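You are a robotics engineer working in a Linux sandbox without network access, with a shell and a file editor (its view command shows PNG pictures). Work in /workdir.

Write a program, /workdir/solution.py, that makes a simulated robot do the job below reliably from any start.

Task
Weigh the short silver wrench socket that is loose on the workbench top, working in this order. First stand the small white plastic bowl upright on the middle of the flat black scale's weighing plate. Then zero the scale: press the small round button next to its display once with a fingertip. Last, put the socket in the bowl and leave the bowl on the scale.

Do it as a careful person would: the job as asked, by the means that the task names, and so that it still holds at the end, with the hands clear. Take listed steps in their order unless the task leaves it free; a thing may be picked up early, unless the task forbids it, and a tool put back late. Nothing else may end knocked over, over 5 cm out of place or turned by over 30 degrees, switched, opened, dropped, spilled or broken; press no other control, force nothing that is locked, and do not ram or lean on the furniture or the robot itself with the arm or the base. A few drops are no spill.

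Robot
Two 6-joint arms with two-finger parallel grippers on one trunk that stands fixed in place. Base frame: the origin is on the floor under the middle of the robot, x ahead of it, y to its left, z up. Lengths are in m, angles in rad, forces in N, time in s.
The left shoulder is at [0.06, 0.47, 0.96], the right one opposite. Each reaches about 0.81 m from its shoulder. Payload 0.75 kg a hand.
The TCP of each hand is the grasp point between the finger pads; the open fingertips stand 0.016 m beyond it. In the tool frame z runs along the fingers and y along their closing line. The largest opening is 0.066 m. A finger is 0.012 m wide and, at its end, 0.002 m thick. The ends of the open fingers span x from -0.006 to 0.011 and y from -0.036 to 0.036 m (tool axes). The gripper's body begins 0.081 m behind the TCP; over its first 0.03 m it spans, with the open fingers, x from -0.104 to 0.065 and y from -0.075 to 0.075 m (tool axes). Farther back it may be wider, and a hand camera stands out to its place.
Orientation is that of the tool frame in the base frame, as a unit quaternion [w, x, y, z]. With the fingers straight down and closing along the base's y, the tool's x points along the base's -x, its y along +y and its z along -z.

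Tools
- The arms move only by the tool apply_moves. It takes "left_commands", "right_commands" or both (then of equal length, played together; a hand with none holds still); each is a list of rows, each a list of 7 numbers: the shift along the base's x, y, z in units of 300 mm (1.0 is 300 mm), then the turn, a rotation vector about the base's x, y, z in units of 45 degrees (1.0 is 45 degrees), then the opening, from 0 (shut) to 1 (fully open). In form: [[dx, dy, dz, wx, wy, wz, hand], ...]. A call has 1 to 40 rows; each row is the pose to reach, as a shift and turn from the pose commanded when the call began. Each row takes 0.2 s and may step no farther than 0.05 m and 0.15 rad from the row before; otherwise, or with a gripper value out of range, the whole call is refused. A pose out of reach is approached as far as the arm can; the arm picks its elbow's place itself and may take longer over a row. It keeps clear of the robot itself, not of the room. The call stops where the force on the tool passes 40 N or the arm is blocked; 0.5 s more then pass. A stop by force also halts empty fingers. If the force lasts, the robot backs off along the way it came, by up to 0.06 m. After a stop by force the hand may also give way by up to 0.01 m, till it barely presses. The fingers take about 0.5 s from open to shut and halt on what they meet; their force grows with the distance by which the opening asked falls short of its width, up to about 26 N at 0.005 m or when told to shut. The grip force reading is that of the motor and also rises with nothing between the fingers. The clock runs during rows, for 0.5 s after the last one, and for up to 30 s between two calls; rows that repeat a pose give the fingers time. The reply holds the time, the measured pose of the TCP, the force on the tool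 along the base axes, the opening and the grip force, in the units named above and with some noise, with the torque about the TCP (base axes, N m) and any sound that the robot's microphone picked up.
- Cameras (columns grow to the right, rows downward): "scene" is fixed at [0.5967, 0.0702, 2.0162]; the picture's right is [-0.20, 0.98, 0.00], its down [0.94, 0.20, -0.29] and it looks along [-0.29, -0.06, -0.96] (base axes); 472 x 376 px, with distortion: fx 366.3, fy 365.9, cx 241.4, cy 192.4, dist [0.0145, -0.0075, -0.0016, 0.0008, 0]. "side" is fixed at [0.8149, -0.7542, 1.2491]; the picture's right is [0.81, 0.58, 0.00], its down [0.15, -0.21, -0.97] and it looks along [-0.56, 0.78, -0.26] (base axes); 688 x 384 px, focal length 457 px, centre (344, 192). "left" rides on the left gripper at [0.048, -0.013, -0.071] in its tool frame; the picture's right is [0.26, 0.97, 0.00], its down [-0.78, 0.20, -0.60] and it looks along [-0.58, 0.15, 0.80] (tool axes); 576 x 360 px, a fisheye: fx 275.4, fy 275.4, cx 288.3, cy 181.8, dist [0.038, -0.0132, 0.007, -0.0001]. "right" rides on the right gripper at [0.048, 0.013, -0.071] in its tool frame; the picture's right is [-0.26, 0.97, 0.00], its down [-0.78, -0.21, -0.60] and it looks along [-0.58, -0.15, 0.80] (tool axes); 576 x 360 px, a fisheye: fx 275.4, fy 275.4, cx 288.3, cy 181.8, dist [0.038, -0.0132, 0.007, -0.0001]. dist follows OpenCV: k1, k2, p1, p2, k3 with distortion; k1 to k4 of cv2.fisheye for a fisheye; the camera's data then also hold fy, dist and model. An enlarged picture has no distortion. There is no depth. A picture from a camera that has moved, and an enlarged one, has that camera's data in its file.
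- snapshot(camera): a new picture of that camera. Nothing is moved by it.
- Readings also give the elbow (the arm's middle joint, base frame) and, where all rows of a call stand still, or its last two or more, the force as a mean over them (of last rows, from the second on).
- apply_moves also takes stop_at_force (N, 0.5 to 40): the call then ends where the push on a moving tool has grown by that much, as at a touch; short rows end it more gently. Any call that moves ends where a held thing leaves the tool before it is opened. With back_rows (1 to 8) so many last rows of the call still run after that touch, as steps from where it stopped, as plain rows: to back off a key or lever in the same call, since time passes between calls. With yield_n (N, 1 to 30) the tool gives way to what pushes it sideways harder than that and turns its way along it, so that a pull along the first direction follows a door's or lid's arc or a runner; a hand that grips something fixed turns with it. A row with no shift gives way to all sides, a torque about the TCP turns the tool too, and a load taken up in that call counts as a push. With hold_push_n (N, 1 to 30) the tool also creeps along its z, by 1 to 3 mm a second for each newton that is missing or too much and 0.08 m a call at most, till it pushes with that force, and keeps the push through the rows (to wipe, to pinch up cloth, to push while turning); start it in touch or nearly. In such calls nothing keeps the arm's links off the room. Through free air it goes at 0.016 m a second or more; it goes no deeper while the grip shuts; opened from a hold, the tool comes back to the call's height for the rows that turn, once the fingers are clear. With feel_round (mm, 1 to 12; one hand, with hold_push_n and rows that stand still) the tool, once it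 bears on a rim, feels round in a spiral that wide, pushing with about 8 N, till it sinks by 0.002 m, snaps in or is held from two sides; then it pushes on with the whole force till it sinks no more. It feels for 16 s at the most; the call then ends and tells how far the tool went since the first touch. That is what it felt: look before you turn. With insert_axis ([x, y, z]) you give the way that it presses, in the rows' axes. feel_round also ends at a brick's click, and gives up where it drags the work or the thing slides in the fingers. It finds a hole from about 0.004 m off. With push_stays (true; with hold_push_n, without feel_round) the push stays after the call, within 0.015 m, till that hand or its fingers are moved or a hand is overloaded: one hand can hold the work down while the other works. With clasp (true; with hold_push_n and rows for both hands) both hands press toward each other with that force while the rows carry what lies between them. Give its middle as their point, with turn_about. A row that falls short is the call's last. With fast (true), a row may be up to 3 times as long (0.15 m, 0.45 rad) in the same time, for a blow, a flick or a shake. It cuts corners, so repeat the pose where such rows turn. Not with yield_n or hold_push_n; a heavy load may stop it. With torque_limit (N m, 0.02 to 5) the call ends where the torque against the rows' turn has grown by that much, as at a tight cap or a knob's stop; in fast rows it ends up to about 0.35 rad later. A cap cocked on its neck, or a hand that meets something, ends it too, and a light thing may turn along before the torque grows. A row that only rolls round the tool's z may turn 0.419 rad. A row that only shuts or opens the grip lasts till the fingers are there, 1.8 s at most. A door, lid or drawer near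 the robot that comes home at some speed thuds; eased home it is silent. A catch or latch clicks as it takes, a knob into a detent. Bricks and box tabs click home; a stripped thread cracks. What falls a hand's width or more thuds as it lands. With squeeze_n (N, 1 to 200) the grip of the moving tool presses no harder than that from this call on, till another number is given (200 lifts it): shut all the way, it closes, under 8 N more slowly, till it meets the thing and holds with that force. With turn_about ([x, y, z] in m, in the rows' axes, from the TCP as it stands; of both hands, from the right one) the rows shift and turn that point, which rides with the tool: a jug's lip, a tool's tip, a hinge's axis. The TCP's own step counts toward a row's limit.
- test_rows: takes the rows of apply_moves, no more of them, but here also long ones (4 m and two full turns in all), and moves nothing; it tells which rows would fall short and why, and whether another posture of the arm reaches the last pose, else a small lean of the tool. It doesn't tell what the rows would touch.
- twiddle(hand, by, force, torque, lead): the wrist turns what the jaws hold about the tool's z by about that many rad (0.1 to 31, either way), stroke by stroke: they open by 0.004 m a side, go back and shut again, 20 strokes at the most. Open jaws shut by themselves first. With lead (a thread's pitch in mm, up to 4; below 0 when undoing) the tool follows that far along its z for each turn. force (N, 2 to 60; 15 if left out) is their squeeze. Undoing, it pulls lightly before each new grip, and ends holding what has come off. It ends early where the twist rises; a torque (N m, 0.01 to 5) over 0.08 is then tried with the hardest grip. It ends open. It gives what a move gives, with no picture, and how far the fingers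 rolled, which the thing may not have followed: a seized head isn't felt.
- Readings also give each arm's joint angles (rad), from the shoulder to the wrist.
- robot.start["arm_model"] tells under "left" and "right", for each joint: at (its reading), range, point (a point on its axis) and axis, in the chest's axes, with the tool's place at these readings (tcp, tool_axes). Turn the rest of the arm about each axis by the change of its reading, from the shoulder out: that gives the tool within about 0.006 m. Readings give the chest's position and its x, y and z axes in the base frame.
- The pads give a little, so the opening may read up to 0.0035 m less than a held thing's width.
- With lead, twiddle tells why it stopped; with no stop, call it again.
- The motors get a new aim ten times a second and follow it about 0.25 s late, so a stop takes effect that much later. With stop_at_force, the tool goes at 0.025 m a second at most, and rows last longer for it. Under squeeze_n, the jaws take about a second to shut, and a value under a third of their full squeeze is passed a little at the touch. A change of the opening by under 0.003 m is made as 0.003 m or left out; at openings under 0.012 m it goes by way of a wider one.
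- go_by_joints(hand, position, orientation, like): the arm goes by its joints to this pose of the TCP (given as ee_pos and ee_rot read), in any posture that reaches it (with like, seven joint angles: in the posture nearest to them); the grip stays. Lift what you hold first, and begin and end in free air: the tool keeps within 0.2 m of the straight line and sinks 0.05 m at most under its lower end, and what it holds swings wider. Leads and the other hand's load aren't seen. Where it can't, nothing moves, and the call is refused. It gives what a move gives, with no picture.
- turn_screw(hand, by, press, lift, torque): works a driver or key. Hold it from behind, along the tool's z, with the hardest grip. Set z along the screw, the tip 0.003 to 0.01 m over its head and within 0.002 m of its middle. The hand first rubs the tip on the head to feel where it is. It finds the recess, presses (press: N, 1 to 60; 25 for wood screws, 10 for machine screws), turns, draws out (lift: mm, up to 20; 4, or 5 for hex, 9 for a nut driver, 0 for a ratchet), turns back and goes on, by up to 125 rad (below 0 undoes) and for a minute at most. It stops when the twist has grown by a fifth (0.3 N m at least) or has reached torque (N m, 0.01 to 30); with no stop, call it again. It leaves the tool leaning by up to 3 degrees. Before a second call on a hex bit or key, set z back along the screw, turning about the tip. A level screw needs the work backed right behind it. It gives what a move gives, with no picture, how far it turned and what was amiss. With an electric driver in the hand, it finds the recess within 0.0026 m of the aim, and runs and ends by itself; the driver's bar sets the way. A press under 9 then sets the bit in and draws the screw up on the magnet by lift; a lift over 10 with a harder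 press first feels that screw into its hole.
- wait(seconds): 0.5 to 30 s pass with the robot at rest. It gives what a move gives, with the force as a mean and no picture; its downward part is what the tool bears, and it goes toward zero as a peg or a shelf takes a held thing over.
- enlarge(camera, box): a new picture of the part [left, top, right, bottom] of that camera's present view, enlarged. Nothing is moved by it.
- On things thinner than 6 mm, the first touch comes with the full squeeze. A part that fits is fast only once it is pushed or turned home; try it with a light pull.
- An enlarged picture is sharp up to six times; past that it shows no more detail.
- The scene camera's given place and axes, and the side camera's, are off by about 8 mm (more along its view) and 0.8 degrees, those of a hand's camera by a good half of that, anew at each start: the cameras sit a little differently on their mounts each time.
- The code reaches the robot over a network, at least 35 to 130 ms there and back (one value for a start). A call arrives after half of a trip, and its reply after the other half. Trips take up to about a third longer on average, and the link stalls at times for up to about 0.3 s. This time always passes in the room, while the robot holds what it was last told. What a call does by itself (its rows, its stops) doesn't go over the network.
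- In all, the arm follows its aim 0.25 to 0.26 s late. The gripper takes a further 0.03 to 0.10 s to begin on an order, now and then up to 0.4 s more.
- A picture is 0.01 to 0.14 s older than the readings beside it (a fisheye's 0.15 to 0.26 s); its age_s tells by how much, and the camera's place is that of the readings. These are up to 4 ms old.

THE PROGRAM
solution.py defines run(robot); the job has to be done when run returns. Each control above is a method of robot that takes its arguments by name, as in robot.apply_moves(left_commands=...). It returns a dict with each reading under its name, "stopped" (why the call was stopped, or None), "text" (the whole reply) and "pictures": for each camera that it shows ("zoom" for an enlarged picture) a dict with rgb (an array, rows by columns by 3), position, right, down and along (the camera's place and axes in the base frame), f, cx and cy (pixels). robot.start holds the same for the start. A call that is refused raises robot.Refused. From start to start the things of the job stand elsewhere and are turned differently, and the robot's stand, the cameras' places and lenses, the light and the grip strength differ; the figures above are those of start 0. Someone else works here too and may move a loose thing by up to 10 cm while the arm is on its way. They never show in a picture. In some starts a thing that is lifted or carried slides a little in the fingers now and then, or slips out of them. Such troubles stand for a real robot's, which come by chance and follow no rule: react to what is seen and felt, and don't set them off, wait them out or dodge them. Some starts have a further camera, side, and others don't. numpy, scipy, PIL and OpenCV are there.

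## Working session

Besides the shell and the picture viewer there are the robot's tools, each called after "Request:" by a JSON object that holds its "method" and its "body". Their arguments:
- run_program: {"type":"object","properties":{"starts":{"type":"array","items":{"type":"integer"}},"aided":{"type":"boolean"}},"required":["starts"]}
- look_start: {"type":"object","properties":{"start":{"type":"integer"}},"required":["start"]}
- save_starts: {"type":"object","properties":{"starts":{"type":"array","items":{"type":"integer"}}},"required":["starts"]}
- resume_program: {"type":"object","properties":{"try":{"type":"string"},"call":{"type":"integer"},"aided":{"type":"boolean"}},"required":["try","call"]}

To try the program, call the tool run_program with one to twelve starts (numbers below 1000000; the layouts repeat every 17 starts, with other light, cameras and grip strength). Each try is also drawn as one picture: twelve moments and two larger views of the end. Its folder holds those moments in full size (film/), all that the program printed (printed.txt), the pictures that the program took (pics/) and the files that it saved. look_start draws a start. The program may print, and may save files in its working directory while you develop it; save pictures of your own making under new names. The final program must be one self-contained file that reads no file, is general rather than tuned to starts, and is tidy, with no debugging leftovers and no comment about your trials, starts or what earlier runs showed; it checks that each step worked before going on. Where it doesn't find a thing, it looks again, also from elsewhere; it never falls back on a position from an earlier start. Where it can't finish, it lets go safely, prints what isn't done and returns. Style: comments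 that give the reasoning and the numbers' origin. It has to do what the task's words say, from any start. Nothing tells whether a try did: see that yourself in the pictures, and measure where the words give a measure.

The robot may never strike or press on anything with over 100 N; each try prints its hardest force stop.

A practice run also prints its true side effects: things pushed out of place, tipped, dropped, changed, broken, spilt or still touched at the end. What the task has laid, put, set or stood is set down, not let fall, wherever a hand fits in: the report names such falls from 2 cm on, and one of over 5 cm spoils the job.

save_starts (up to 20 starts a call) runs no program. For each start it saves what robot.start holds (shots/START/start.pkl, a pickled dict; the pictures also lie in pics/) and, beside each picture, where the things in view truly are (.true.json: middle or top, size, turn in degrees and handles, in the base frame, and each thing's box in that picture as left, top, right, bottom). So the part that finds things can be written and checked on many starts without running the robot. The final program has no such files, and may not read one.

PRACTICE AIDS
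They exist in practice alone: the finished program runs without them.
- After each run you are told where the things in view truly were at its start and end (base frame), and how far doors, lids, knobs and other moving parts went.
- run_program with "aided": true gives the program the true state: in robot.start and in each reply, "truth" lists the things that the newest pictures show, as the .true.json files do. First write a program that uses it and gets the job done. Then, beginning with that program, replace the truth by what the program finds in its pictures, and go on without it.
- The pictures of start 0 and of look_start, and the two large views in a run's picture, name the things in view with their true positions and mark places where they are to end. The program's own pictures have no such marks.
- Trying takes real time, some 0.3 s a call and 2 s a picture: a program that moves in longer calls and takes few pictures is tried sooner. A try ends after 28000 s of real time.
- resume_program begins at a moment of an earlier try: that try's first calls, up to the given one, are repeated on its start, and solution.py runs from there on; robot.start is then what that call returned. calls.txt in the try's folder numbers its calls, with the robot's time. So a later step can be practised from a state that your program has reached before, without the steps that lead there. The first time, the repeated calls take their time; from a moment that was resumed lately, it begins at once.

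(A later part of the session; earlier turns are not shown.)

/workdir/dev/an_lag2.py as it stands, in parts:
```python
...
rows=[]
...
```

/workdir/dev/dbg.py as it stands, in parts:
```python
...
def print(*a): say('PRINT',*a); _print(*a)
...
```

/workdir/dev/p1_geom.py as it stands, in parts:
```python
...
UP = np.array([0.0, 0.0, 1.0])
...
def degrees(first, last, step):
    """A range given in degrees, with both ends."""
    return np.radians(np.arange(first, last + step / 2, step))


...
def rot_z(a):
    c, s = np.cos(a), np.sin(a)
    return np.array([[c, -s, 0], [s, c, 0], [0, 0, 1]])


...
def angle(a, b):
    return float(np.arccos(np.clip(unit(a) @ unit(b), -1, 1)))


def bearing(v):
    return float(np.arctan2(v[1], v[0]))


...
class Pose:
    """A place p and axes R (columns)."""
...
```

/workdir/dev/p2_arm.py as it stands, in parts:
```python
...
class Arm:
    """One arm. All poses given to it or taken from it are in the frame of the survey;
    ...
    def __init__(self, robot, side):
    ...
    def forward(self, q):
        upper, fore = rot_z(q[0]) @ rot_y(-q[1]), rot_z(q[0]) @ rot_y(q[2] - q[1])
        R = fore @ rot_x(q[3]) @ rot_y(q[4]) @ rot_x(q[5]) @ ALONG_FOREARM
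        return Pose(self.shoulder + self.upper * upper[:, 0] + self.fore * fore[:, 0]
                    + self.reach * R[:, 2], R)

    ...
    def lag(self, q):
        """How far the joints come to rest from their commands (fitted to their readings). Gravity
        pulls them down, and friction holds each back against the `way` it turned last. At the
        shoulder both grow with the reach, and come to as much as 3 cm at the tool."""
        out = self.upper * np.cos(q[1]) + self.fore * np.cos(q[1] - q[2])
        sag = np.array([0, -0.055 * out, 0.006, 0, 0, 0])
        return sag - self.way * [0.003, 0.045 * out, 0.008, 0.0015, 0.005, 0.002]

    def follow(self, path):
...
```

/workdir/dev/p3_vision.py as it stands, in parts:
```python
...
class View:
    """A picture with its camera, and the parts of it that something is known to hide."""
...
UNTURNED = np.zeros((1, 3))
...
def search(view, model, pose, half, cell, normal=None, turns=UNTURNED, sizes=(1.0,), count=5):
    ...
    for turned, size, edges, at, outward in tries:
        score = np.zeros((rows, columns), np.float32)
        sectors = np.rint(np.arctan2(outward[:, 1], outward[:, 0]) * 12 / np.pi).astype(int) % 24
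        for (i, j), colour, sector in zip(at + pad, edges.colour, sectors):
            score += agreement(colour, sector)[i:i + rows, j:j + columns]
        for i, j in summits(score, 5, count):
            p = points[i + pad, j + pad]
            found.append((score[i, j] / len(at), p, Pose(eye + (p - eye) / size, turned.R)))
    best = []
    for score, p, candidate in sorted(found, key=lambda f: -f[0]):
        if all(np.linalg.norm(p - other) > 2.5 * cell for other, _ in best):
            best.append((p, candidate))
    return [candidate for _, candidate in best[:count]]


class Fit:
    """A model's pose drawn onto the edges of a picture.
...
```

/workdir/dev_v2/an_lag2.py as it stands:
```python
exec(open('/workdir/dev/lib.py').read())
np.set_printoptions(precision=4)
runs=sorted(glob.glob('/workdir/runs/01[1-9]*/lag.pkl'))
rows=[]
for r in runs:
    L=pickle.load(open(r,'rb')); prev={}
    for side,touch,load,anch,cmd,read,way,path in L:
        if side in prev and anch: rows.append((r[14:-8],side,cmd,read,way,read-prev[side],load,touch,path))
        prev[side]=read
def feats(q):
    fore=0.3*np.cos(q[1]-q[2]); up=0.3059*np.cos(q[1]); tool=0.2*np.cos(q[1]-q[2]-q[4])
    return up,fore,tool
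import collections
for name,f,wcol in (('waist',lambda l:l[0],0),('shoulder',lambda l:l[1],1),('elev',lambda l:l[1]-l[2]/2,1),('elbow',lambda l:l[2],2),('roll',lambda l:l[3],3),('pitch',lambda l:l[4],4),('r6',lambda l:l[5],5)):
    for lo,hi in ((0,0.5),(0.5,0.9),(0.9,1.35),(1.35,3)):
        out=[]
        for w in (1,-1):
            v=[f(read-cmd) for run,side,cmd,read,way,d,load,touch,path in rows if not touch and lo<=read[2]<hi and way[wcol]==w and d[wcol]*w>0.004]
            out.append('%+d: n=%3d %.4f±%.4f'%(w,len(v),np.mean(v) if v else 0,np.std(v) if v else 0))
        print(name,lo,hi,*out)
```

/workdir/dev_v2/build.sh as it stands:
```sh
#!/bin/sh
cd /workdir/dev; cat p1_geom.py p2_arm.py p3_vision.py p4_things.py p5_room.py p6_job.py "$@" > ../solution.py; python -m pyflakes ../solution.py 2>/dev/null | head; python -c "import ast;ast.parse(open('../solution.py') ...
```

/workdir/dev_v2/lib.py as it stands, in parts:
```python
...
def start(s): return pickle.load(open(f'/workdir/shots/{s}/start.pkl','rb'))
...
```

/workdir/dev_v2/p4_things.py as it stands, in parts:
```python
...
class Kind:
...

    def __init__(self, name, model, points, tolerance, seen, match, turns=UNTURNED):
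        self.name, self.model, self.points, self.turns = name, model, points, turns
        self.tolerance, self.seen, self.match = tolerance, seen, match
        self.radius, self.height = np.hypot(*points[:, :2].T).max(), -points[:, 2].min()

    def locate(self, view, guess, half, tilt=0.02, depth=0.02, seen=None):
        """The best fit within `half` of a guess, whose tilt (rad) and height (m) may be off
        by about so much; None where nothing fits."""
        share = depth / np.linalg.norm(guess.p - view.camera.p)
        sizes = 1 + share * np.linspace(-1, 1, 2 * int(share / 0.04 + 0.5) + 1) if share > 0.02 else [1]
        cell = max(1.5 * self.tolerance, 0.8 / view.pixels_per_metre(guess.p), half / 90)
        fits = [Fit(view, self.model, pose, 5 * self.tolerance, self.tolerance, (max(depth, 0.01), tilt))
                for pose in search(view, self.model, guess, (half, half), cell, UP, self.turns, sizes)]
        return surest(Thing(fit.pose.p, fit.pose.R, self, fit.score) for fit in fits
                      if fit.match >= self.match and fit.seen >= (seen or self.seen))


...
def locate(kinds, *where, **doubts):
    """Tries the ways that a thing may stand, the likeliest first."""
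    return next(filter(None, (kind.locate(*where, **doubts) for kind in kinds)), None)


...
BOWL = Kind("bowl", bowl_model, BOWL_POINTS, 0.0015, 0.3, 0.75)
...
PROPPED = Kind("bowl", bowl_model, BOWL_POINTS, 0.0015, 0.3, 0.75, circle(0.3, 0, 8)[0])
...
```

```bash
cd /workdir/dev; for f in dbg.py fault.py f_bowl.py f_sock.py lib.py lg.sh sm.sh errs.py an_lag6.py; do echo "#### $f"; cat $f; done; ls ../runs | tail -40; ls ../shots | head -50
```

```text
#### dbg.py


# ---- DEV WRAPPER
import pickle, traceback, time, os
_OUT=open('log.txt','w'); _T={}; _F0={}; _N=[0]; _clock=[0]; _VIEWS=[]
np.set_printoptions(linewidth=200,suppress=True,precision=1)
def say(*a): _OUT.write('%5.1f '%_clock[0]+' '.join(str(x) for x in a)+'\n'); _OUT.flush()
_print=print
def print(*a): say('PRINT',*a); _print(*a)
class _R:
    def __init__(s,r): s.r=r; s.start=r.start; s.Refused=r.Refused; s.note(r.start)
    def note(s,d):
        _clock[0]=d.get('clock',_clock[0]); _F0.update({k:d[k+'_contact_force'] for k in ('left','right') if k+'_contact_force' in d})
        for t in d.get('truth') or []:
            o=_T.get(t['name']); _T[t['name']]=t
            if o and 'centre' in o and np.linalg.norm(np.array(t['centre'])-o['centre'])>0.003: say('    TRUE',t['name'],np.array(t['centre'])*1e3,'by',(np.array(t['centre'])-o['centre'])*1e3,'tilt',t.get('tilt'),'yaw',t.get('yaw'))
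    def __getattr__(s,n):
        f=getattr(s.r,n)
        def g(**k):
            d=f(**k); s.note(d); _N[0]+=1
            if d.get('stopped') or 'short' in d['text'] or 'sound' in d['text']: say('CALL',_N[0],n,d.get('stopped'),[l for l in d['text'].split('\n') if 'short' in l or 'sound' in l])
            for p in (d.get('pictures') or {}).values(): p['call']=_N[0]; p['truth']=dict(_T); _VIEWS.append(p)
            return d
        return g
def _truth(kind):
    t=_T.get({'bowl':'plastic bowl','socket':'socket','scale':'parts scale'}[kind.name])
    return None if t is None else (np.array(t['centre'])+[0,0,kind.height/2],t.get('tilt'))
_fits=[]; _Fi=Fit.__init__
def _fi(s,*a,**k): _Fi(s,*a,**k); _fits.append(s)
Fit.__init__=_fi
_loc=Kind.locate; _LOC=[]
def _locate(s,view,guess,half,*a,**k):
    del _fits[:]; r=_loc(s,view,guess,half,*a,**k); t=_truth(s)
    F=sorted(_fits,key=lambda f:-f.score); f=next((f for f in F if r and np.array_equal(f.pose.p,r.p)),F[0])
    say('  locate#%d'%_N[0],s.name+{LYING:'-ly',PROPPED:'-pr'}.get(s,''),'hand' if view.model=='fisheye' else 'scene','OK' if r else 'NONE','seen %.2f match %.2f'%(f.seen,f.match),'-guess',(f.pose.p-guess.p)*1e3,'tilt %.1f'%np.degrees(angle(f.pose.R[:,2],UP)),*(('-true',(f.pose.p-t[0])*1e3,t[1]) if t else ()))
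    im=view.rgb[:,:,::-1].astype(np.uint8).copy()
    W=f.pose.at(s.model(f.pose.local(view.camera.p)).points)
    for p,h in zip(view.project(W),view.sees(W)): cv2.circle(im,tuple(np.rint(np.clip(p,-999,9999)*8).astype(int).tolist()),10,(0,255,0) if h else (0,0,255),-1,cv2.LINE_AA,3)
    cv2.imwrite('fit_%03d_%s.jpg'%(_N[0],s.name+{LYING:'ly',PROPPED:'pr'}.get(s,'')),im)
    _LOC.append(dict(call=_N[0],kind=s.name,camera=(view.camera.p,view.camera.R),covers=list(view.covers),guess=(guess.p,guess.R),half=half,a=a,k=k,found=r and (r.p,r.R)))
    return r
Kind.locate=_locate
def _wrap(c,n,after):
    f=getattr(c,n)
    def g(s,*a,**k):
        r=f(s,*a,**k); after(s,r,*a,**k); return r
    setattr(c,n,g)
def _qd(s,g):
    q=s.joints(g); return 'lean %.0f bend %.2f'%(np.degrees(angle(g.R[:,2],-UP)),q[2])
_wrap(Arm,'glide',lambda s,r,p,step: say('  move#%d'%_N[0],s.side[0],'to',p[-1].p*1e3,_qd(s,p[-1]),'err',(s.pose.p-p[-1].p)*1e3,'F',np.array(_F0.get(s.side)),'w %.4f'%s.width))
_wrap(Arm,'settle',lambda s,r,g,*a: say('  settle',(s.pose.p-g.p)*1e3))
_wrap(Arm,'grip',lambda s,r,o: say('  grip',o,s.width))
_wrap(Hand,'calibrate',lambda s,r,p: say('calib',s.side,r,'%.2f'%max(f.match for f in _fits[-5:])))
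_wrap(Hand,'adjust',lambda s,r,*a: say('  adjust',s.side[0],s.shift*1e3,np.degrees(rot_vector(s.skew))))
_wrap(Room,'find',lambda s,r,k,g=None: say('find',k[0].name,r and r.p*1e3))
_wrap(Room,'map_caddy',lambda s,r: say('caddy',s.caddy is not None and (s.scale.p[:2]@s.caddy[:,:2].T+s.caddy[:,2]).max()*1e3))
_wrap(Job,'bowl_stands',lambda s,r,*a: say('off centre',r,(s.room.bowl.p-s.room.scale.at(PLATE))[:2]*1e3))
_wrap(Room,'moved',lambda s,r,t: say('  moved?',t.kind.name,r))
_wrap(Job,'relay',lambda s,r,so,c,o: say('relay %.4f'%c,r and r.p*1e3))
_wrap(Room,'bowl_filled',lambda s,r: say('filled',r))
_sz=shows_zero
def shows_zero(v,s): r=_sz(v,s); say('  zero?',r); return r
_ch=cheapest
def cheapest(o,w=None):
    t=time.time(); r=_ch(o,w)
    if w: say('plan',w,[x.side if isinstance(x,Hand) else round(float(x),4) for x in r if not isinstance(x,Pose)],'%.1fs'%(time.time()-t))
    return r
_LAG=[]
_wrap(Arm,'follow',lambda s,r,path: _LAG.append((s.side,False,len(s.load),s.anchored,s.inverse(s.command),s.inverse(s.read),s.way.copy(),np.array(path))))
_run=run
def run(robot):
    try: _run(_R(robot))
    except Exception: print(traceback.format_exc())
    say('END',_N[0],'calls',len(_VIEWS),'pictures')
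    pickle.dump((_VIEWS,_LOC),open('views.pkl','wb')); pickle.dump(_LAG,open('lag.pkl','wb'))
#### fault.py

# ---- DEV: let go on the way, to practise the recovery
import zlib
_F={'left':1}
_travel=Hand.travel
def _ftravel(s,goal,step=0.035):
    rng=np.random.default_rng(zlib.crc32(s.robot.start['pictures']['scene']['rgb'].tobytes()))
    if len(s.load)==FAULT_POINTS and _F['left']:
        _F['left']-=1; share=rng.uniform(*FAULT_SHARE); send=s.send
        def cut(goals):
            del s.send
            s.send(goals[:max(1,int(share*len(goals)))]); s.opening=s.width+0.012; s.send([s.command]*2); s.opening=0.0; s.send([s.command]*4)
            say('FAULT at share %.2f'%share,s.pose.p*1e3)
            s.restart(s.read,False)
            raise Trouble('dev drop')
        s.send=cut
    return _travel(s,goal,step)
Hand.travel=_ftravel
#### f_bowl.py
FAULT_POINTS=48; FAULT_SHARE=(0.3,0.8)
#### f_sock.py
FAULT_POINTS=24; FAULT_SHARE=(0.1,0.8)
#### lib.py
import pickle,sys,json,glob
sys.path.insert(0,'/workdir')
from mont import mont
for f in ('p1_geom','p2_arm','p3_vision','p4_things','p5_room','p6_job'): exec(open(f'/workdir/dev/{f}.py').read())
np.set_printoptions(linewidth=200,suppress=True,precision=1)
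def start(s): return pickle.load(open(f'/workdir/shots/{s}/start.pkl','rb'))
def truth(s):
    T={}
    for f in glob.glob(f'/workdir/shots/{s}/pics/*.true.json'):
        for t in json.load(open(f))['things']: T[t['name']]=t
    return T
def readpose(d,side):
    w,x,y,z=d[side+'_ee_rot']; return Pose(d[side+'_ee_pos'],Rotation.from_quat([x,y,z,w]).as_matrix())
def draw(view,fits,k=1,crop=None):
    im=cv2.resize(view.rgb[:,:,::-1].astype(np.uint8),None,fx=k,fy=k,interpolation=cv2.INTER_CUBIC)
    for f in fits:
        if not hasattr(f,'marks'): continue
        uv=view.project(f.pose.at(f.marks[3]))
        for p,h in zip(uv,f.marks[1]): cv2.circle(im,tuple(np.rint(((p+0.5)*k-0.5)*8).astype(int).tolist()),10,(0,255,0) if h else (0,0,255),-1,cv2.LINE_AA,3)
    return im
def calibrate(d,side):
    P=d['pictures'][side]; cam=readpose(d,side).inverse()@View.given(P); v=View(P,cam); m=finger_model(d[side+'_width'])
    c=search(v,m,Pose([0,0,0]),(0.012,0.012),0.0007,sizes=(0.88,0.92,0.96,1,1.04,1.08,1.12),count=4)
    f=max((Fit(v,m,p,0.002,0.0004,(0.005,0.008),Pose([0,0,0])) for p in c),key=lambda f:f.score)
    return f.pose.inverse()@cam
def cover_fingers(v,tool,w):
    for sign in (-1,1):
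        c=finger_corners(FINGER,w,sign)
        for k in range(len(c)-1): v.cover(tool.at(c[k:k+2].reshape(-1,3)),0.02)
#### lg.sh
#!/bin/sh
sed 's/ F \[[^]]*\]//; s/  */ /g; s/ top [0-9.]*//; s/\[ /[/g' /workdir/runs/$1/log.txt | cut -c1-${2:-140}
#### sm.sh
#!/bin/sh
# summary of the logs of one run
for d in /workdir/runs/$1_start*; do echo "== $(basename $d)"; grep -E "PRINT|FAULT|CALL|END|NONE|moved\? .* (True|None)|relay .* \[|Traceback" $d/log.txt | sed 's/  */ /g; s/\[ /[/g' | cut -c1-${2:-150}; done
#### errs.py
import re,glob,sys,numpy as np
np.set_printoptions(precision=1,suppress=True)
E=[]
for f in glob.glob(f'/workdir/runs/{sys.argv[1]}_start*/log.txt'):
    for l in open(f):
        m=re.search(r'bend ([\d.]+) err \[([^\]]*)\]()',l)
        if m: E.append([float(m[1]),*map(float,m[2].split()),0])
E=np.array(E)
for lo,hi in ((0,.3),(.3,.5),(.5,.9),(.9,1.4)):
    m=(E[:,0]>=lo)&(E[:,0]<hi)
    if m.any(): print(lo,hi,m.sum(),'mean',E[m,1:4].mean(0),'sd',E[m,1:4].std(0),'min',E[m,1:4].min(0),'max',E[m,1:4].max(0),'droop %.4f %.4f'%(E[m,4].mean(),E[m,4].std()))
#### an_lag6.py
exec(open('/workdir/dev/an_lag2.py').read().split('import collections')[0])
class Rb: start=start(0)
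A=Arm(Rb,'left'); np.set_printoptions(precision=3)
out=[]
for run,side,cmd,read,way,d,load,touch,path in rows:
    if touch or read[2]>1.4 or d[1]*way[1]<0.03: continue
    A.way=way
    pred=A.forward(cmd+A.lag(read)); act=A.forward(read)
    e=rot_z(read[0]).T@(act.p-pred.p)*1e3
    last=path[-1][2]-path[max(0,len(path)-4)][2]
    out.append((run[:3]=='015',way[1],way[2],path[-1][2]-path[0][2],d[2],read[2],*e,len(path),abs(path[-1]-path[-2])[1]))
O=np.array(out,float)
for new in (0,1):
  for w1 in (-1,1):
    for w2 in (-1,1):
        for lo,hi in ((0,0.03),(0.03,0.1),(0.1,9)):
            m=(O[:,0]==new)&(O[:,1]==w1)&(O[:,2]==w2)&(abs(O[:,3])>=lo)&(abs(O[:,3])<hi)&(O[:,5]<0.9)
            if m.sum()>1: print('new' if new else 'old','sh',w1,'el',w2,'planned',lo,hi,'n',m.sum(),'z %.1f ± %.1f'%(O[m,8].mean(),O[m,8].std()),'agree %.2f'%np.mean(O[m,4]*w2>0))
m=(O[:,1]==-1)&(O[:,5]<0.9)
print('z vs last shoulder step',np.corrcoef(O[m,8],O[m,10])[0,1])
for lo,hi in ((0,.004),(.004,.008),(.008,.015),(.015,.03),(.03,1)):
    k=m&(O[:,10]>=lo)&(O[:,10]<hi); print(lo,hi,k.sum(),'%.1f ± %.1f'%(O[k,8].mean(),O[k,8].std()))
005_start0
006_start1
006_start6
007_start0
007_start5
008_start0
009_start1
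009_start2
009_start3
009_start4
009_start5
009_start7
010_start5
011_start0
011_start1
012_start13
012_start16
012_start3
012_start4
012_start5
013_start10
013_start11
013_start12
013_start14
013_start15
013_start17
013_start8
013_start9
014_start18
014_start19
014_start20
014_start21
014_start22
014_start24
015_start18
015_start20
015_start22
015_start23
015_start25
015_start26
0
1
10
11
12
13
14
15
16
17
18
19
2
3
4
5
6
7
8
9
```

```bash
cd /workdir/dev; sed -n 1,25p an_lag2.py; python an_lag6.py; cat > an_lag7.py <<'E'
exec(open('/workdir/dev/an_lag2.py').read().split('import collections')[0])
class Rb: start=start(0)
A=Arm(Rb,'left'); np.set_printoptions(precision=4)
out=[]
for run,side,cmd,read,way,d,load,touch,path in rows:
    if touch or run[:3]<'015': continue
    A.way=way
    e=read-cmd-A.lag(read)
    o=A.upper*np.cos(read[1])+A.fore*np.cos(read[1]-read[2])
    out.append((way[1],way[2],path[-1][1]-path[0][1],path[-1][2]-path[0][2],read[2],e[1],e[2],(read-cmd)[2],load,len(path),o))
O=np.array(out,float)
for w1 in (-1,1):
  for w2 in (-1,1):
    for lo,hi in ((0,0.03),(0.03,0.1),(0.1,0.3),(0.3,9)):
      for b0,b1 in ((0,0.9),(0.9,3)):
        m=(O[:,0]==w1)&(O[:,1]==w2)&(abs(O[:,3])>=lo)&(abs(O[:,3])<hi)&(O[:,4]>=b0)&(O[:,4]<b1)
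        if m.sum()>1: print('sh',w1,'el',w2,'planned',lo,hi,'bend',b0,'n',m.sum(),'sh err %.4f ± %.4f'%(O[m,5].mean(),O[m,5].std()),'el err %.4f ± %.4f'%(O[m,6].mean(),O[m,6].std()),'el lag %.4f'%O[m,7].mean())
E
python an_lag7.py
```

```text
exec(open('/workdir/dev/lib.py').read())
np.set_printoptions(precision=4)
runs=sorted(glob.glob('/workdir/runs/01[3-9]*/lag.pkl'))
rows=[]
for r in runs:
    L=pickle.load(open(r,'rb')); prev={}
    for side,touch,load,anch,cmd,read,way,path in L:
        if side in prev and anch: rows.append((r[14:-8],side,cmd,read,way,read-prev[side],load,touch,path))
        prev[side]=read
def feats(q):
    fore=0.3*np.cos(q[1]-q[2]); up=0.3059*np.cos(q[1]); tool=0.2*np.cos(q[1]-q[2]-q[4])
    return up,fore,tool
import collections
for name,f,wcol in (('waist',lambda l:l[0],0),('shoulder',lambda l:l[1],1),('elev',lambda l:l[1]-l[2]/2,1),('elbow',lambda l:l[2],2),('roll',lambda l:l[3],3),('pitch',lambda l:l[4],4),('r6',lambda l:l[5],5)):
    for lo,hi in ((0,0.5),(0.5,0.9),(0.9,1.35),(1.35,3)):
        out=[]
        for w in (1,-1):
            v=[f(read-cmd) for run,side,cmd,read,way,d,load,touch,path in rows if not touch and lo<=read[2]<hi and way[wcol]==w and d[wcol]*w>0.004]
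            out.append('%+d: n=%3d %.4f±%.4f'%(w,len(v),np.mean(v) if v else 0,np.std(v) if v else 0))
        print(name,lo,hi,*out)
old sh -1 el -1 planned 0 0.03 n 11 z -0.2 ± 1.8 agree 0.82
old sh -1 el -1 planned 0.03 0.1 n 9 z -1.7 ± 1.0 agree 1.00
old sh -1 el -1 planned 0.1 9 n 49 z -0.7 ± 1.7 agree 1.00
old sh -1 el 1 planned 0 0.03 n 3 z -2.4 ± 2.5 agree 1.00
old sh -1 el 1 planned 0.03 0.1 n 11 z -1.0 ± 0.9 agree 1.00
old sh -1 el 1 planned 0.1 9 n 6 z -0.5 ± 1.3 agree 0.00
old sh 1 el -1 planned 0 0.03 n 16 z 0.9 ± 1.6 agree 0.44
old sh 1 el -1 planned 0.03 0.1 n 2 z 1.6 ± 0.0 agree 1.00
old sh 1 el -1 planned 0.1 9 n 3 z 3.2 ± 2.4 agree 1.00
old sh 1 el 1 planned 0.1 9 n 6 z 1.1 ± 0.8 agree 1.00
new sh -1 el -1 planned 0 0.03 n 9 z 1.3 ± 1.3 agree 0.89
new sh -1 el -1 planned 0.03 0.1 n 5 z -0.7 ± 0.4 agree 1.00
new sh -1 el -1 planned 0.1 9 n 23 z -0.5 ± 1.0 agree 1.00
new sh -1 el 1 planned 0 0.03 n 4 z -5.3 ± 2.5 agree 1.00
new sh -1 el 1 planned 0.03 0.1 n 6 z -4.2 ± 2.9 agree 1.00
new sh -1 el 1 planned 0.1 9 n 2 z 0.4 ± 0.1 agree 0.00
new sh 1 el -1 planned 0 0.03 n 7 z 1.9 ± 2.1 agree 0.86
new sh 1 el -1 planned 0.03 0.1 n 3 z 0.4 ± 1.4 agree 1.00
new sh 1 el -1 planned 0.1 9 n 2 z 1.0 ± 0.0 agree 1.00
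new sh 1 el 1 planned 0 0.03 n 4 z -2.1 ± 1.4 agree 1.00
new sh 1 el 1 planned 0.03 0.1 n 2 z 0.8 ± 0.5 agree 1.00
z vs last shoulder step 0.11053279571192613
0 0.004 15 -1.5 ± 2.6
0.004 0.008 20 -1.3 ± 3.2
0.008 0.015 33 -1.0 ± 1.4
0.015 0.03 38 -0.5 ± 1.6
0.03 1 32 -0.7 ± 1.4
sh -1 el -1 planned 0 0.03 bend 0 n 10 sh err 0.0027 ± 0.0050 el err 0.0006 ± 0.0094 el lag 0.0146
sh -1 el -1 planned 0 0.03 bend 0.9 n 3 sh err -0.0014 ± 0.0020 el err -0.0025 ± 0.0009 el lag 0.0115
sh -1 el -1 planned 0.03 0.1 bend 0 n 6 sh err -0.0009 ± 0.0039 el err 0.0015 ± 0.0063 el lag 0.0155
sh -1 el -1 planned 0.03 0.1 bend 0.9 n 5 sh err 0.0024 ± 0.0022 el err 0.0029 ± 0.0021 el lag 0.0169
sh -1 el -1 planned 0.1 0.3 bend 0 n 5 sh err 0.0002 ± 0.0053 el err 0.0027 ± 0.0113 el lag 0.0167
sh -1 el -1 planned 0.1 0.3 bend 0.9 n 3 sh err 0.0030 ± 0.0024 el err 0.0004 ± 0.0037 el lag 0.0144
sh -1 el -1 planned 0.3 9 bend 0 n 20 sh err -0.0013 ± 0.0063 el err -0.0014 ± 0.0119 el lag 0.0126
sh -1 el -1 planned 0.3 9 bend 0.9 n 3 sh err -0.0011 ± 0.0036 el err -0.0050 ± 0.0040 el lag 0.0090
sh -1 el 1 planned 0 0.03 bend 0 n 7 sh err -0.0025 ± 0.0053 el err 0.0051 ± 0.0068 el lag 0.0031
sh -1 el 1 planned 0 0.03 bend 0.9 n 6 sh err 0.0030 ± 0.0086 el err -0.0007 ± 0.0037 el lag -0.0027
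sh -1 el 1 planned 0.03 0.1 bend 0 n 9 sh err -0.0038 ± 0.0033 el err 0.0053 ± 0.0027 el lag 0.0033
sh -1 el 1 planned 0.03 0.1 bend 0.9 n 20 sh err 0.0034 ± 0.0063 el err -0.0017 ± 0.0048 el lag -0.0037
sh -1 el 1 planned 0.1 0.3 bend 0.9 n 4 sh err 0.0052 ± 0.0045 el err -0.0015 ± 0.0046 el lag -0.0035
sh -1 el 1 planned 0.3 9 bend 0 n 2 sh err -0.0031 ± 0.0035 el err -0.0070 ± 0.0066 el lag -0.0090
sh 1 el -1 planned 0 0.03 bend 0 n 7 sh err 0.0029 ± 0.0044 el err -0.0008 ± 0.0070 el lag 0.0132
sh 1 el -1 planned 0.03 0.1 bend 0 n 7 sh err 0.0033 ± 0.0024 el err 0.0021 ± 0.0052 el lag 0.0161
sh 1 el -1 planned 0.03 0.1 bend 0.9 n 15 sh err 0.0016 ± 0.0031 el err 0.0017 ± 0.0033 el lag 0.0157
sh 1 el -1 planned 0.1 0.3 bend 0 n 8 sh err 0.0059 ± 0.0045 el err -0.0014 ± 0.0070 el lag 0.0126
sh 1 el -1 planned 0.1 0.3 bend 0.9 n 3 sh err -0.0009 ± 0.0003 el err -0.0015 ± 0.0029 el lag 0.0125
sh 1 el 1 planned 0 0.03 bend 0 n 6 sh err -0.0008 ± 0.0030 el err 0.0001 ± 0.0039 el lag -0.0019
sh 1 el 1 planned 0.03 0.1 bend 0 n 8 sh err 0.0023 ± 0.0042 el err 0.0012 ± 0.0068 el lag -0.0008
sh 1 el 1 planned 0.03 0.1 bend 0.9 n 3 sh err 0.0022 ± 0.0017 el err 0.0016 ± 0.0044 el lag -0.0004
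sh 1 el 1 planned 0.1 0.3 bend 0 n 4 sh err 0.0035 ± 0.0086 el err -0.0037 ± 0.0038 el lag -0.0057
sh 1 el 1 planned 0.1 0.3 bend 0.9 n 9 sh err 0.0027 ± 0.0026 el err 0.0008 ± 0.0024 el lag -0.0012
sh 1 el 1 planned 0.3 9 bend 0.9 n 21 sh err -0.0001 ± 0.0034 el err -0.0007 ± 0.0041 el lag -0.0027
```

```bash
cd /workdir/dev; cat > an_lag8.py <<'E'
exec(open('/workdir/dev/an_lag2.py').read().split('import collections')[0])
class Rb: start=start(0)
A=Arm(Rb,'left'); np.set_printoptions(precision=3)
for i,(run,side,cmd,read,way,d,load,touch,path) in enumerate(rows):
    if touch or run[:3]<'015' or read[2]>1.0: continue
    A.way=way
    pred=A.forward(cmd+A.lag(read)); act=A.forward(read)
    e=rot_z(read[0]).T@(act.p-pred.p)*1e3
    if way[1]==-1 and len(path)<14: print(run,side[0],'way',way[1:3],'prev',rows[i-1][4][1:3],'plan',(path[-1]-path[0])[1:3],'did',d[1:3],'bend %.2f'%read[2],'load',load,'n',len(path),'e',e.round(1))
E
python an_lag8.py | sort -k4,5 | head -80
```

```text
015_start20 r way [-1.  1.] prev [-1.  1.] plan [-0.01   0.026] did [-0.011  0.017] bend 0.61 load 48 n 6 e [ 0.2  1.2 -0.6]
015_start20 r way [-1.  1.] prev [-1. -1.] plan [-0.041  0.015] did [-0.05   0.018] bend 0.62 load 0 n 5 e [-0.4  0.1 -1. ]
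015_start20 r way [-1.  1.] prev [1. 1.] plan [-0.03  0.  ] did [-0.038  0.018] bend 0.59 load 48 n 5 e [-2.7  1.  -6.3]
015_start22 r way [-1.  1.] prev [-1.  1.] plan [-0.033  0.051] did [-0.037  0.054] bend 0.91 load 0 n 9 e [-0.7  2.7 -1.4]
015_start22 r way [-1.  1.] prev [-1.  1.] plan [-0.04   0.048] did [-0.049  0.045] bend 0.63 load 0 n 8 e [-0.3 -1.6 -2.4]
015_start22 r way [-1.  1.] prev [-1. -1.] plan [-0.008  0.097] did [-0.004  0.118] bend 0.85 load 0 n 6 e [-0.1 -0.7 -0.8]
015_start22 r way [-1.  1.] prev [-1. -1.] plan [-0.028  0.021] did [-0.027  0.039] bend 0.59 load 0 n 5 e [-0.9 -0.7 -2.1]
015_start23 l way [-1.  1.] prev [ 1. -1.] plan [0.296 0.076] did [0.324 0.104] bend 0.60 load 24 n 13 e [-1.8  0.4 -5.9]
015_start23 l way [-1.  1.] prev [-1.  1.] plan [-0.004  0.094] did [-0.005  0.129] bend 0.81 load 0 n 5 e [-0.6 -0.5 -5.5]
015_start25 r way [-1.  1.] prev [-1.  1.] plan [-0.029 -0.   ] did [-0.023  0.003] bend 0.34 load 24 n 8 e [-1.8  0.4 -2.2]
015_start25 r way [-1.  1.] prev [-1.  1.] plan [-0.049  0.02 ] did [-0.055  0.017] bend 0.47 load 0 n 8 e [-1.7  0.5 -7.4]
015_start26 l way [-1.  1.] prev [-1.  1.] plan [-0.031  0.052] did [-0.031  0.061] bend 0.72 load 0 n 9 e [ 0.  -0.3 -0.8]
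015_start26 l way [-1.  1.] prev [-1. -1.] plan [-0.037  0.058] did [-0.036  0.085] bend 0.66 load 0 n 6 e [ 0.3 -0.7 -1.3]
015_start18 r way [-1. -1.] prev [-1. -1.] plan [-0.03  0.  ] did [-0.031 -0.004] bend 0.49 load 24 n 8 e [ 1.4 -1.   2.3]
015_start20 r way [-1. -1.] prev [-1. -1.] plan [-0.029  0.   ] did [-0.046 -0.026] bend 0.23 load 24 n 8 e [ 0.6 -0.5  1.3]
015_start20 r way [-1. -1.] prev [-1. -1.] plan [-0.06  -0.003] did [-0.066 -0.007] bend 0.47 load 0 n 10 e [0.9 2.  2.6]
015_start20 r way [-1. -1.] prev [-1. -1.] plan [-0.062 -0.004] did [-0.074 -0.014] bend 0.47 load 0 n 6 e [0.2 0.7 1.9]
015_start20 r way [-1. -1.] prev [-1. -1.] plan [-0.095 -0.074] did [-0.116 -0.096] bend 0.66 load 0 n 6 e [-0.4 -0.7 -0.6]
015_start20 r way [-1. -1.] prev [-1. -1.] plan [-0.105 -0.087] did [-0.111 -0.087] bend 0.57 load 0 n 8 e [-0.6 -0.7 -0.6]
015_start20 r way [-1. -1.] prev [-1. -1.] plan [-0.106 -0.024] did [-0.105 -0.021] bend 0.25 load 24 n 12 e [ 0.8 -0.3  2.6]
015_start22 r way [-1. -1.] prev [-1.  1.] plan [-0.001 -0.003] did [-0.    -0.006] bend 0.90 load 0 n 2 e [-0.9 -0.2 -0.7]
015_start22 r way [-1. -1.] prev [-1. -1.] plan [-0.029  0.   ] did [-0.038 -0.006] bend 0.33 load 24 n 8 e [-0.1 -1.  -0.5]
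015_start23 l way [-1. -1.] prev [ 1. -1.] plan [-0.005 -0.131] did [-0.001 -0.134] bend 0.67 load 0 n 6 e [-1.3  0.2 -1.2]
015_start23 l way [-1. -1.] prev [ 1. -1.] plan [-0.38  -0.653] did [-0.406 -0.697] bend 0.64 load 48 n 11 e [-0.5 -1.2 -0.6]
015_start23 l way [-1. -1.] prev [-1. -1.] plan [-0.048 -0.014] did [-0.051 -0.002] bend 0.60 load 0 n 5 e [-0.   0.2 -1.4]
015_start23 l way [-1. -1.] prev [-1. -1.] plan [-0.093 -0.086] did [-0.103 -0.095] bend 0.51 load 0 n 9 e [ 0.8  0.3 -0.9]
015_start25 r way [-1. -1.] prev [-1.  1.] plan [-0.01  -0.031] did [-0.008 -0.043] bend 0.43 load 0 n 3 e [ 0.1  0.1 -2.4]
015_start25 r way [-1. -1.] prev [-1. -1.] plan [-0.109 -0.1  ] did [-0.116 -0.101] bend 0.50 load 0 n 8 e [ 0.8 -0.5 -0.3]
015_start25 r way [-1. -1.] prev [-1. -1.] plan [-0.109 -0.14 ] did [-0.131 -0.167] bend 0.61 load 0 n 6 e [-0.3  0.2 -1. ]
015_start26 l way [-1. -1.] prev [ 1. -1.] plan [ 0.127 -0.023] did [ 0.142 -0.054] bend 0.58 load 24 n 11 e [1.2 0.5 4.6]
015_start26 l way [-1. -1.] prev [ 1. -1.] plan [-0.373 -0.588] did [-0.403 -0.636] bend 0.63 load 48 n 10 e [-1.4 -0.5 -0.9]
015_start26 l way [-1. -1.] prev [-1. -1.] plan [-0.03  0.  ] did [-0.031 -0.002] bend 0.52 load 24 n 8 e [1.6 0.7 0.9]
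015_start26 r way [-1. -1.] prev [-1. -1.] plan [-0.032 -0.268] did [-0.031 -0.288] bend 0.59 load 0 n 9 e [-0.3  1.  -0.6]
```

```bash
cd /workdir/dev; rm -rf ../dev_v3; mkdir ../dev_v3; cp p*.py ../dev_v3/; grep -n -E "locate.*bowl.*scene|FAULT|find bowl|TRUE.*bowl" ../runs/015_start26/log.txt | sed 's/  */ /g' | cut -c1-190 | head -50; echo; grep -n -E "locate.*bowl|FAULT|find bowl|TRUE.*bowl" ../runs/015_start18/log.txt | sed 's/  */ /g' | cut -c1-190 | head -40
```

```text
8: 6.4 locate#9 bowl scene OK seen 1.00 match 1.00 -guess [ 2.3 -0.1 4.9] tilt 0.3 -true [ 19.3 -21.6 22.7] 0
9: 6.4 find bowl [461.9 267.7 993.8]
16: 13.4 locate#14 bowl scene OK seen 0.62 match 1.00 -guess [-0.4 -1. 3.8] tilt 0.1 -true [ 19.6 -21.4 21.6] 0
20: 16.4 TRUE plastic bowl [474. 233. 938.] by [ 32. -55. 0.] tilt 0 yaw 174.0
27: 24.6 locate#20 bowl scene NONE seen 1.00 match 0.35 -guess [-10.7 29.6 -3. ] tilt 0.1 -true [-22.8 64.3 14.8] 0
28: 24.6 locate#20 bowl-pr scene NONE seen 1.00 match 0.37 -guess [ 26.3 -31.5 -3.8] tilt 18.2 -true [14.2 3.2 14. ] 0
29: 24.6 locate#22 bowl scene OK seen 1.00 match 1.00 -guess [0.5 0.1 6.1] tilt 0.2 -true [ 18. -21.7 23.9] 0
30: 24.6 find bowl [493. 212.6 993.8]
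37: 30.9 locate#27 bowl scene OK seen 0.64 match 1.00 -guess [-0.5 -0.9 4.7] tilt 0.0 -true [ 18.4 -21.4 22.6] 0
47: 40.6 TRUE plastic bowl [473. 232. 969.] by [-2. 1. 30.] tilt 1 yaw 171.0
50: 43.3 TRUE plastic bowl [479. 211. 974.] by [ 6. -21. 5.] tilt 1 yaw 170.0
51: 45.4 TRUE plastic bowl [479. 213. 948.] by [ 0. 2. -26.] tilt 14 yaw 170.0
52: 46.8 FAULT at share 0.32 [ 444.3 160.6 1028.1]
57: 55.5 locate#44 bowl scene NONE seen 1.00 match 0.74 -guess [ 2.3 -2.7 -1.1] tilt 0.1 -true [ 18. -14.2 6.7] 14
58: 55.5 locate#44 bowl-pr scene NONE seen 1.00 match 0.69 -guess [ 2.5 -2.6 -8.4] tilt 17.4 -true [ 18.2 -14.1 -0.6] 14
59: 55.5 locate#45 bowl scene NONE seen 0.77 match 0.49 -guess [ 2.1 -2.6 -2.2] tilt 1.2 -true [ 229.1 -582.8 5.6] 14
60: 55.5 locate#45 bowl-pr scene NONE seen 0.76 match 0.54 -guess [ 9.1 -1.5 0.1] tilt 17.4 -true [ 236.1 -581.8 7.9] 14
61: 55.5 locate#46 bowl scene OK seen 0.39 match 0.80 -guess [ 5.8 -0. -1.3] tilt 1.3 -true [ 307.5 -411.3 6.5] 14
62: 55.5 find bowl [ 786. -198. 993.8]
67: 55.5 locate#48 bowl scene OK seen 0.39 match 0.77 -guess [ 1.5 -0.9 -4.2] tilt 1.2 -true [ 308.5 -411.9 3.6] 14
68: 55.5 find bowl [ 785.6 -198.1 993.8]
73: 55.5 locate#50 bowl scene NONE seen 0.39 match 0.74 -guess [ 2.7 -1.8 -5.7] tilt 1.2 -true [ 309.3 -412.9 2.2] 14
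74: 55.5 locate#50 bowl-pr scene NONE seen 0.33 match 0.67 -guess [ 1.5 -0.3 0.5] tilt 17.2 -true [ 308.1 -411.4 8.4] 14
75: 55.5 locate#52 bowl scene OK seen 1.00 match 0.75 -guess [ 2.1 -2.9 -0.6] tilt 0.1 -true [ 17.9 -14.4 7.3] 14
76: 55.5 find bowl [496.8 198.5 993.8]
84: 63.4 locate#57 bowl scene OK seen 0.64 match 0.78 -guess [ 1. 1.2 -4.9] tilt 0.2 -true [ 18.8 -13.2 3. ] 14
93: 72.0 TRUE plastic bowl [483. 206. 951.] by [ 4. -7. 3.] tilt 10 yaw 159.0
95: 74.3 TRUE plastic bowl [482. 207. 978.] by [-1. 1. 27.] tilt 11 yaw 159.0
98: 78.6 TRUE plastic bowl [486. 93. 979.] by [ 4. -114. 0.] tilt 4 yaw 150.0
103: 79.7 locate#70 bowl scene OK seen 0.62 match 1.00 -guess [-3.1 -0.4 9.7] tilt 3.8 -true [ 18. -22.2 27.9] 4
104: 82.7 TRUE plastic bowl [488. 86. 969.] by [ 2. -7. -10.] tilt 0 yaw 149.0
106: 84.7 TRUE plastic bowl [487. 87. 956.] by [ -1. 1. -13.] tilt 0 yaw 149.0
111: 93.2 locate#76 bowl scene OK seen 1.00 match 1.00 -guess [-3.8 -2.9 9.8] tilt 0.1 -true [ 16.4 -20.3 27.6] 0
112: 93.2 find bowl [ 505. 67.3 1011.8]
118: 98.9 locate#79 bowl scene OK seen 0.60 match 1.00 -guess [-1.6 -0.6 9.5] tilt 0.1 -true [ 16.4 -20.3 27.3] 0
127:103.5 locate#86 bowl scene OK seen 0.62 match 1.00 -guess [-1.8 -0.8 10.4] tilt 0.0 -true [ 16.2 -20.4 28.3] 0
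136:118.6 locate#93 bowl scene OK seen 1.00 match 1.00 -guess [-1.6 -0.6 9.8] tilt 0.1 -true [ 16.3 -20.3 27.6] 0
137:118.6 find bowl [ 504.9 67.3 1011.8]
154:134.2 locate#106 bowl scene OK seen 1.00 match 1.00 -guess [-1.6 -0.6 9.8] tilt 0.1 -true [ 16.3 -20.3 27.6] 0
155:134.2 find bowl [ 504.9 67.3 1011.8]
191:172.9 locate#131 bowl scene OK seen 1.00 match 1.00 -guess [-1.6 -0.6 9.8] tilt 0.1 -true [ 16.3 -20.3 27.6] 0
192:172.9 find bowl [ 504.9 67.3 1011.8]
221:196.9 locate#150 bowl scene OK seen 0.24 match 1.00 -guess [ 2.9 -0.8 -17.6] tilt 0.0 -true [ 20.8 -20.6 0.3] 0
233:215.0 locate#158 bowl scene OK seen 1.00 match 1.00 -guess [-1.7 -0.6 9.7] tilt 0.1 -true [ 16.3 -20.3 27.5] 0
234:215.0 find bowl [ 504.9 67.3 1011.8]

8: 6.7 locate#9 bowl scene OK seen 1.00 match 1.00 -guess [ 5.8 1.5 12.2] tilt 0.1 -true [11.1 -7. 12.6] 0
9: 6.7 find bowl [439.4 124. 976.4]
15: 17.5 locate#14 bowl hand OK seen 0.90 match 1.00 -guess [-11.2 16.8 -6.6] tilt 3.7 -true [-2.8 8.9 -6.3] 0
16: 17.5 locate#15 bowl scene OK seen 0.92 match 0.98 -guess [ 2.7 1. 12.3] tilt 0.1 -true [11.1 -7. 12.7] 0
21: 21.1 locate#18 bowl hand OK seen 0.84 match 0.89 -guess [0.7 0.1 1.6] tilt 0.3 -true [ 9.1 -7.9 1.9] 0
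25: 25.1 TRUE plastic bowl [422. 131. 940.] by [-9. -1. 2.] tilt 2 yaw 91.0
27: 27.0 TRUE plastic bowl [422. 134. 965.] by [ 0. 3. 25.] tilt 1 yaw 90.0
29: 28.1 locate#23 bowl hand OK seen 0.54 match 0.98 -guess [-9.5 -0.1 -0.4] tilt 1.5 -true [ 8.1 -9.2 0.2] 2
30: 30.8 TRUE plastic bowl [467. 35. 989.] by [ 45. -99. 23.] tilt 1 yaw 87.0
31: 32.0 TRUE plastic bowl [478. 49. 950.] by [ 11. 14. -39.] tilt 18 yaw 101.0
32: 33.6 TRUE plastic bowl [478. 52. 949.] by [ 0. 3. -1.] tilt 17 yaw 102.0
33: 33.6 FAULT at share 0.56 [ 465.5 83.7 1025.5]
38: 46.6 locate#33 bowl scene OK seen 1.00 match 0.82 -guess [ 3.2 1.3 16.5] tilt 1.4 -true [10.2 2.5 5.9] 17
39: 46.6 find bowl [485.4 54. 976.4]
45: 54.1 locate#37 bowl hand NONE seen 0.50 match 0.61 -guess [ 16.2 8.9 -15.7] tilt 1.7 -true [ 23.5 8.9 -26.3] 17
46: 54.1 locate#37 bowl-pr hand OK seen 0.51 match 0.91 -guess [-8. 12.6 17.3] tilt 16.8 -true [-0.6 12.7 6.6] 17
47: 54.1 locate#38 bowl scene OK seen 0.92 match 0.88 -guess [ 2.7 2.5 12.8] tilt 1.1 -true [10.1 2.5 2.1] 17
52: 60.1 locate#41 bowl hand OK seen 0.47 match 1.00 -guess [-0.9 -1.7 -6.6] tilt 15.1 -true [-1.5 11. 0. ] 17
56: 64.0 TRUE plastic bowl [475. 48. 952.] by [-3. -6. 3.] tilt 14 yaw 94.0
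58: 66.2 TRUE plastic bowl [470. 41. 981.] by [-5. -7. 29.] tilt 14 yaw 94.0
60: 67.3 locate#46 bowl hand OK seen 0.50 match 1.00 -guess [-1.3 -7.6 2.4] tilt 14.4 -true [ 0.8 11.3 6.4] 14
61: 70.8 TRUE plastic bowl [498. -69. 976.] by [ 28. -110. -6.] tilt 5 yaw 85.0
63: 71.9 locate#49 bowl hand OK seen 0.49 match 1.00 -guess [ 0. 0. -0.1] tilt 0.3 -true [-1.1 -0.5 8.7] 5
66: 71.9 locate#51 bowl scene OK seen 0.71 match 1.00 -guess [ 9.8 -2.4 7.5] tilt 0.6 -true [ 8.7 -2.9 16.3] 5
67: 74.2 TRUE plastic bowl [491. -63. 960.] by [ -7. 7. -15.] tilt 5 yaw 85.0
69: 76.1 TRUE plastic bowl [493. -60. 961.] by [2. 3. 1.] tilt 8 yaw 86.0
71: 77.3 TRUE plastic bowl [491. -60. 957.] by [-2. 0. -4.] tilt 2 yaw 87.0
73: 79.7 TRUE plastic bowl [483. -61. 956.] by [-8. -1. -1.] tilt 0 yaw 92.0
76: 85.1 locate#57 bowl scene OK seen 1.00 match 1.00 -guess [-0.9 3.6 13.7] tilt 0.2 -true [12.4 -4.1 14.1] 0
77: 85.1 find bowl [493.1 -69. 994.4]
83: 90.1 locate#60 bowl scene OK seen 0.99 match 1.00 -guess [ 2.3 3.8 13.6] tilt 0.2 -true [12.4 -4.2 13.9] 0
92: 94.6 locate#67 bowl scene OK seen 0.86 match 1.00 -guess [ 2.3 3.8 13.5] tilt 0.1 -true [12.4 -4.2 13.9] 0
101:109.3 locate#74 bowl scene OK seen 1.00 match 1.00 -guess [ 2.4 3.9 13.8] tilt 0.2 -true [12.5 -4.1 14.2] 0
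102:109.3 find bowl [493.2 -69. 994.4]
130:132.7 locate#94 bowl hand OK seen 0.56 match 1.00 -guess [-0.7 -2.6 -8.1] tilt 0.2 -true [ 9.4 -10.6 -7.7] 0
131:132.7 locate#95 bowl scene OK seen 0.61 match 1.00 -guess [ 2.2 3.6 12.5] tilt 0.0 -true [12.4 -4.3 12.8] 0
144:150.2 locate#103 bowl scene OK seen 1.00 match 1.00 -guess [ 2.4 3.9 13.8] tilt 0.2 -true [11.5 -4.1 14.1] 0
145:150.2 find bowl [493.2 -68.9 994.4]
```

```bash
cd /workdir/dev; python - <<'E'
import re
def sub(f,a,b):
    s=open(f).read(); assert s.count(a)==1,(f,a,s.count(a)); open(f,'w').write(s.replace(a,b))
sub('p2_arm.py','''        shoulder both grow with the reach, and come to as much as 3 cm at the tool."""
        out = self.upper * np.cos(q[1]) + self.fore * np.cos(q[1] - q[2])
        sag = np.array([0, -0.055 * out, 0.006, 0, 0, 0])
        return sag - self.way * [0.003, 0.045 * out, 0.008, 0.0015, 0.005, 0.002]
''','''        shoulder both grow with the reach, and come to as much as 3 cm at the tool. A nearly
        straight elbow hangs low whichever way it turned."""
        out = self.upper * np.cos(q[1]) + self.fore * np.cos(q[1] - q[2])
        elbow = 0.008 * min(q[2], 1.0)
        sag = np.array([0, -0.055 * out, 0.014 - elbow, 0, 0, 0])
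        return sag - self.way * [0.003, 0.045 * out, elbow, 0.0015, 0.005, 0.002]
''')
sub('p3_vision.py','''    best = []
    for score, p, candidate in sorted(found, key=lambda f: -f[0]):
        if all(np.linalg.norm(p - other) > 2.5 * cell for other, _ in best):
            best.append((p, candidate))
    return [candidate for _, candidate in best[:count]]
''','''    best = []       # they must differ in place or in tilt
    for _, p, candidate in sorted(found, key=lambda f: -f[0]):
        if len(best) < count and all(np.linalg.norm(p - at) > 2.5 * cell
                                     or angle(candidate.R[:, 2], other.R[:, 2]) > 0.1 for at, other in best):
            best.append((p, candidate))
    return [candidate for _, candidate in best]
''')
sub('p4_things.py','''    def __init__(self, name, model, points, tolerance, seen, match, turns=UNTURNED):
        self.name, self.model, self.points, self.turns = name, model, points, turns
''','''    def __init__(self, name, model, points, tolerance, seen, match, turns=UNTURNED):
        self.name, self.model, self.points, self.turns = name, model, points, turns
        self.lean = np.hypot(*turns[:, :2].T).max()
''')
sub('p4_things.py','''        fits = [Fit(view, self.model, pose, 5 * self.tolerance, self.tolerance, (max(depth, 0.01), tilt))
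''','''        spread = max(depth, 0.01), tilt + 0.3 * self.lean
        fits = [Fit(view, self.model, pose, 5 * self.tolerance, self.tolerance, spread)
''')
E
cat > t_prop.py <<'E'
exec(open('/workdir/dev/lib.py').read())
for run,calls in (('015_start26',(44,45,46,52,57,20)),('015_start18',(33,37,38,41))):
    V,L=pickle.load(open(f'/workdir/runs/{run}/views.pkl','rb'))
    for c in calls:
        l=next(l for l in L if l['call']==c and l['kind']=='bowl'); P=next(p for p in V if p['call']==c)
        v=View(P,Pose(*l['camera'])); v.covers=l['covers']; g=Pose(*l['guess']); t=P['truth']['plastic bowl']
        for K in (BOWL,PROPPED):
            m=K.match; K.match=0.3
            r=K.locate(v,g,l['half'],*l['a'],**l['k']); K.match=m
            print(run,c,v.model,'pr' if K is PROPPED else '  ',r and ('%.2f'%r.score,'tilt %.1f dir %.0f'%(np.degrees(angle(r.R[:,2],UP)),np.degrees(bearing(r.R[:,2]))),(r.p-t['centre'])*1e3),t['tilt'],t['centre'])
E
python t_prop.py
```

```text
015_start26 44 None    ('0.74', 'tilt 0.1 dir 145', array([ 18. , -14.2,  44.7])) 14 [0.479, 0.213, 0.948]
015_start26 44 None pr ('0.92', 'tilt 17.8 dir 86', array([ 17.7, -12.2,  65.3])) 14 [0.479, 0.213, 0.948]
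015_start26 45 None    ('0.43', 'tilt 1.2 dir 51', array([ 229.1, -582.8,   43.6])) 14 [0.479, 0.213, 0.948]
015_start26 45 None pr ('0.47', 'tilt 18.6 dir 20', array([ 236.8, -583.6,   40.8])) 14 [0.479, 0.213, 0.948]
015_start26 46 None    ('0.50', 'tilt 1.3 dir 24', array([ 307.5, -411.3,   44.5])) 14 [0.479, 0.213, 0.948]
015_start26 46 None pr ('0.46', 'tilt 17.5 dir -52', array([ 306.8, -409.8,   45. ])) 14 [0.479, 0.213, 0.948]
015_start26 52 None    ('0.75', 'tilt 0.1 dir 130', array([ 17.9, -14.4,  45.3])) 14 [0.479, 0.213, 0.948]
015_start26 52 None pr ('0.97', 'tilt 17.9 dir 87', array([ 17.4, -12.3,  65.8])) 14 [0.479, 0.213, 0.948]
015_start26 57 None    ('0.63', 'tilt 0.2 dir 153', array([ 18.8, -13.2,  41. ])) 14 [0.479, 0.213, 0.948]
015_start26 57 None pr ('0.78', 'tilt 17.5 dir 85', array([ 18.4, -11.6,  62.5])) 14 [0.479, 0.213, 0.948]
015_start26 20 None    ('0.35', 'tilt 0.1 dir -123', array([-22.8,  64.3,  52.8])) 0 [0.474, 0.233, 0.938]
015_start26 20 None pr ('0.41', 'tilt 20.1 dir 63', array([14.3,  1.9, 58.2])) 0 [0.474, 0.233, 0.938]
015_start18 33 None    ('0.82', 'tilt 1.4 dir 49', array([10.2,  2.5, 43.9])) 17 [0.478, 0.054, 0.949]
015_start18 33 None pr ('1.00', 'tilt 18.4 dir 3', array([12. ,  2.9, 46.6])) 17 [0.478, 0.054, 0.949]
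015_start18 37 fisheye    ('0.43', 'tilt 1.7 dir 123', array([23.5,  8.9, 11.7])) 17 [0.478, 0.054, 0.949]
015_start18 37 fisheye pr ('0.65', 'tilt 16.7 dir 66', array([-0.6, 12.7, 44.7])) 17 [0.478, 0.054, 0.949]
015_start18 38 None    ('0.84', 'tilt 1.1 dir 49', array([10.1,  2.5, 40.1])) 17 [0.478, 0.054, 0.949]
015_start18 38 None pr ('0.95', 'tilt 18.3 dir 4', array([11.8,  2.8, 45.6])) 17 [0.478, 0.054, 0.949]
015_start18 41 fisheye    ('0.69', 'tilt 15.1 dir 78', array([-1.5, 11. , 38. ])) 17 [0.478, 0.054, 0.949]
015_start18 41 fisheye pr ('0.70', 'tilt 11.8 dir 80', array([-1.5, 11.1, 35. ])) 17 [0.478, 0.054, 0.949]
```

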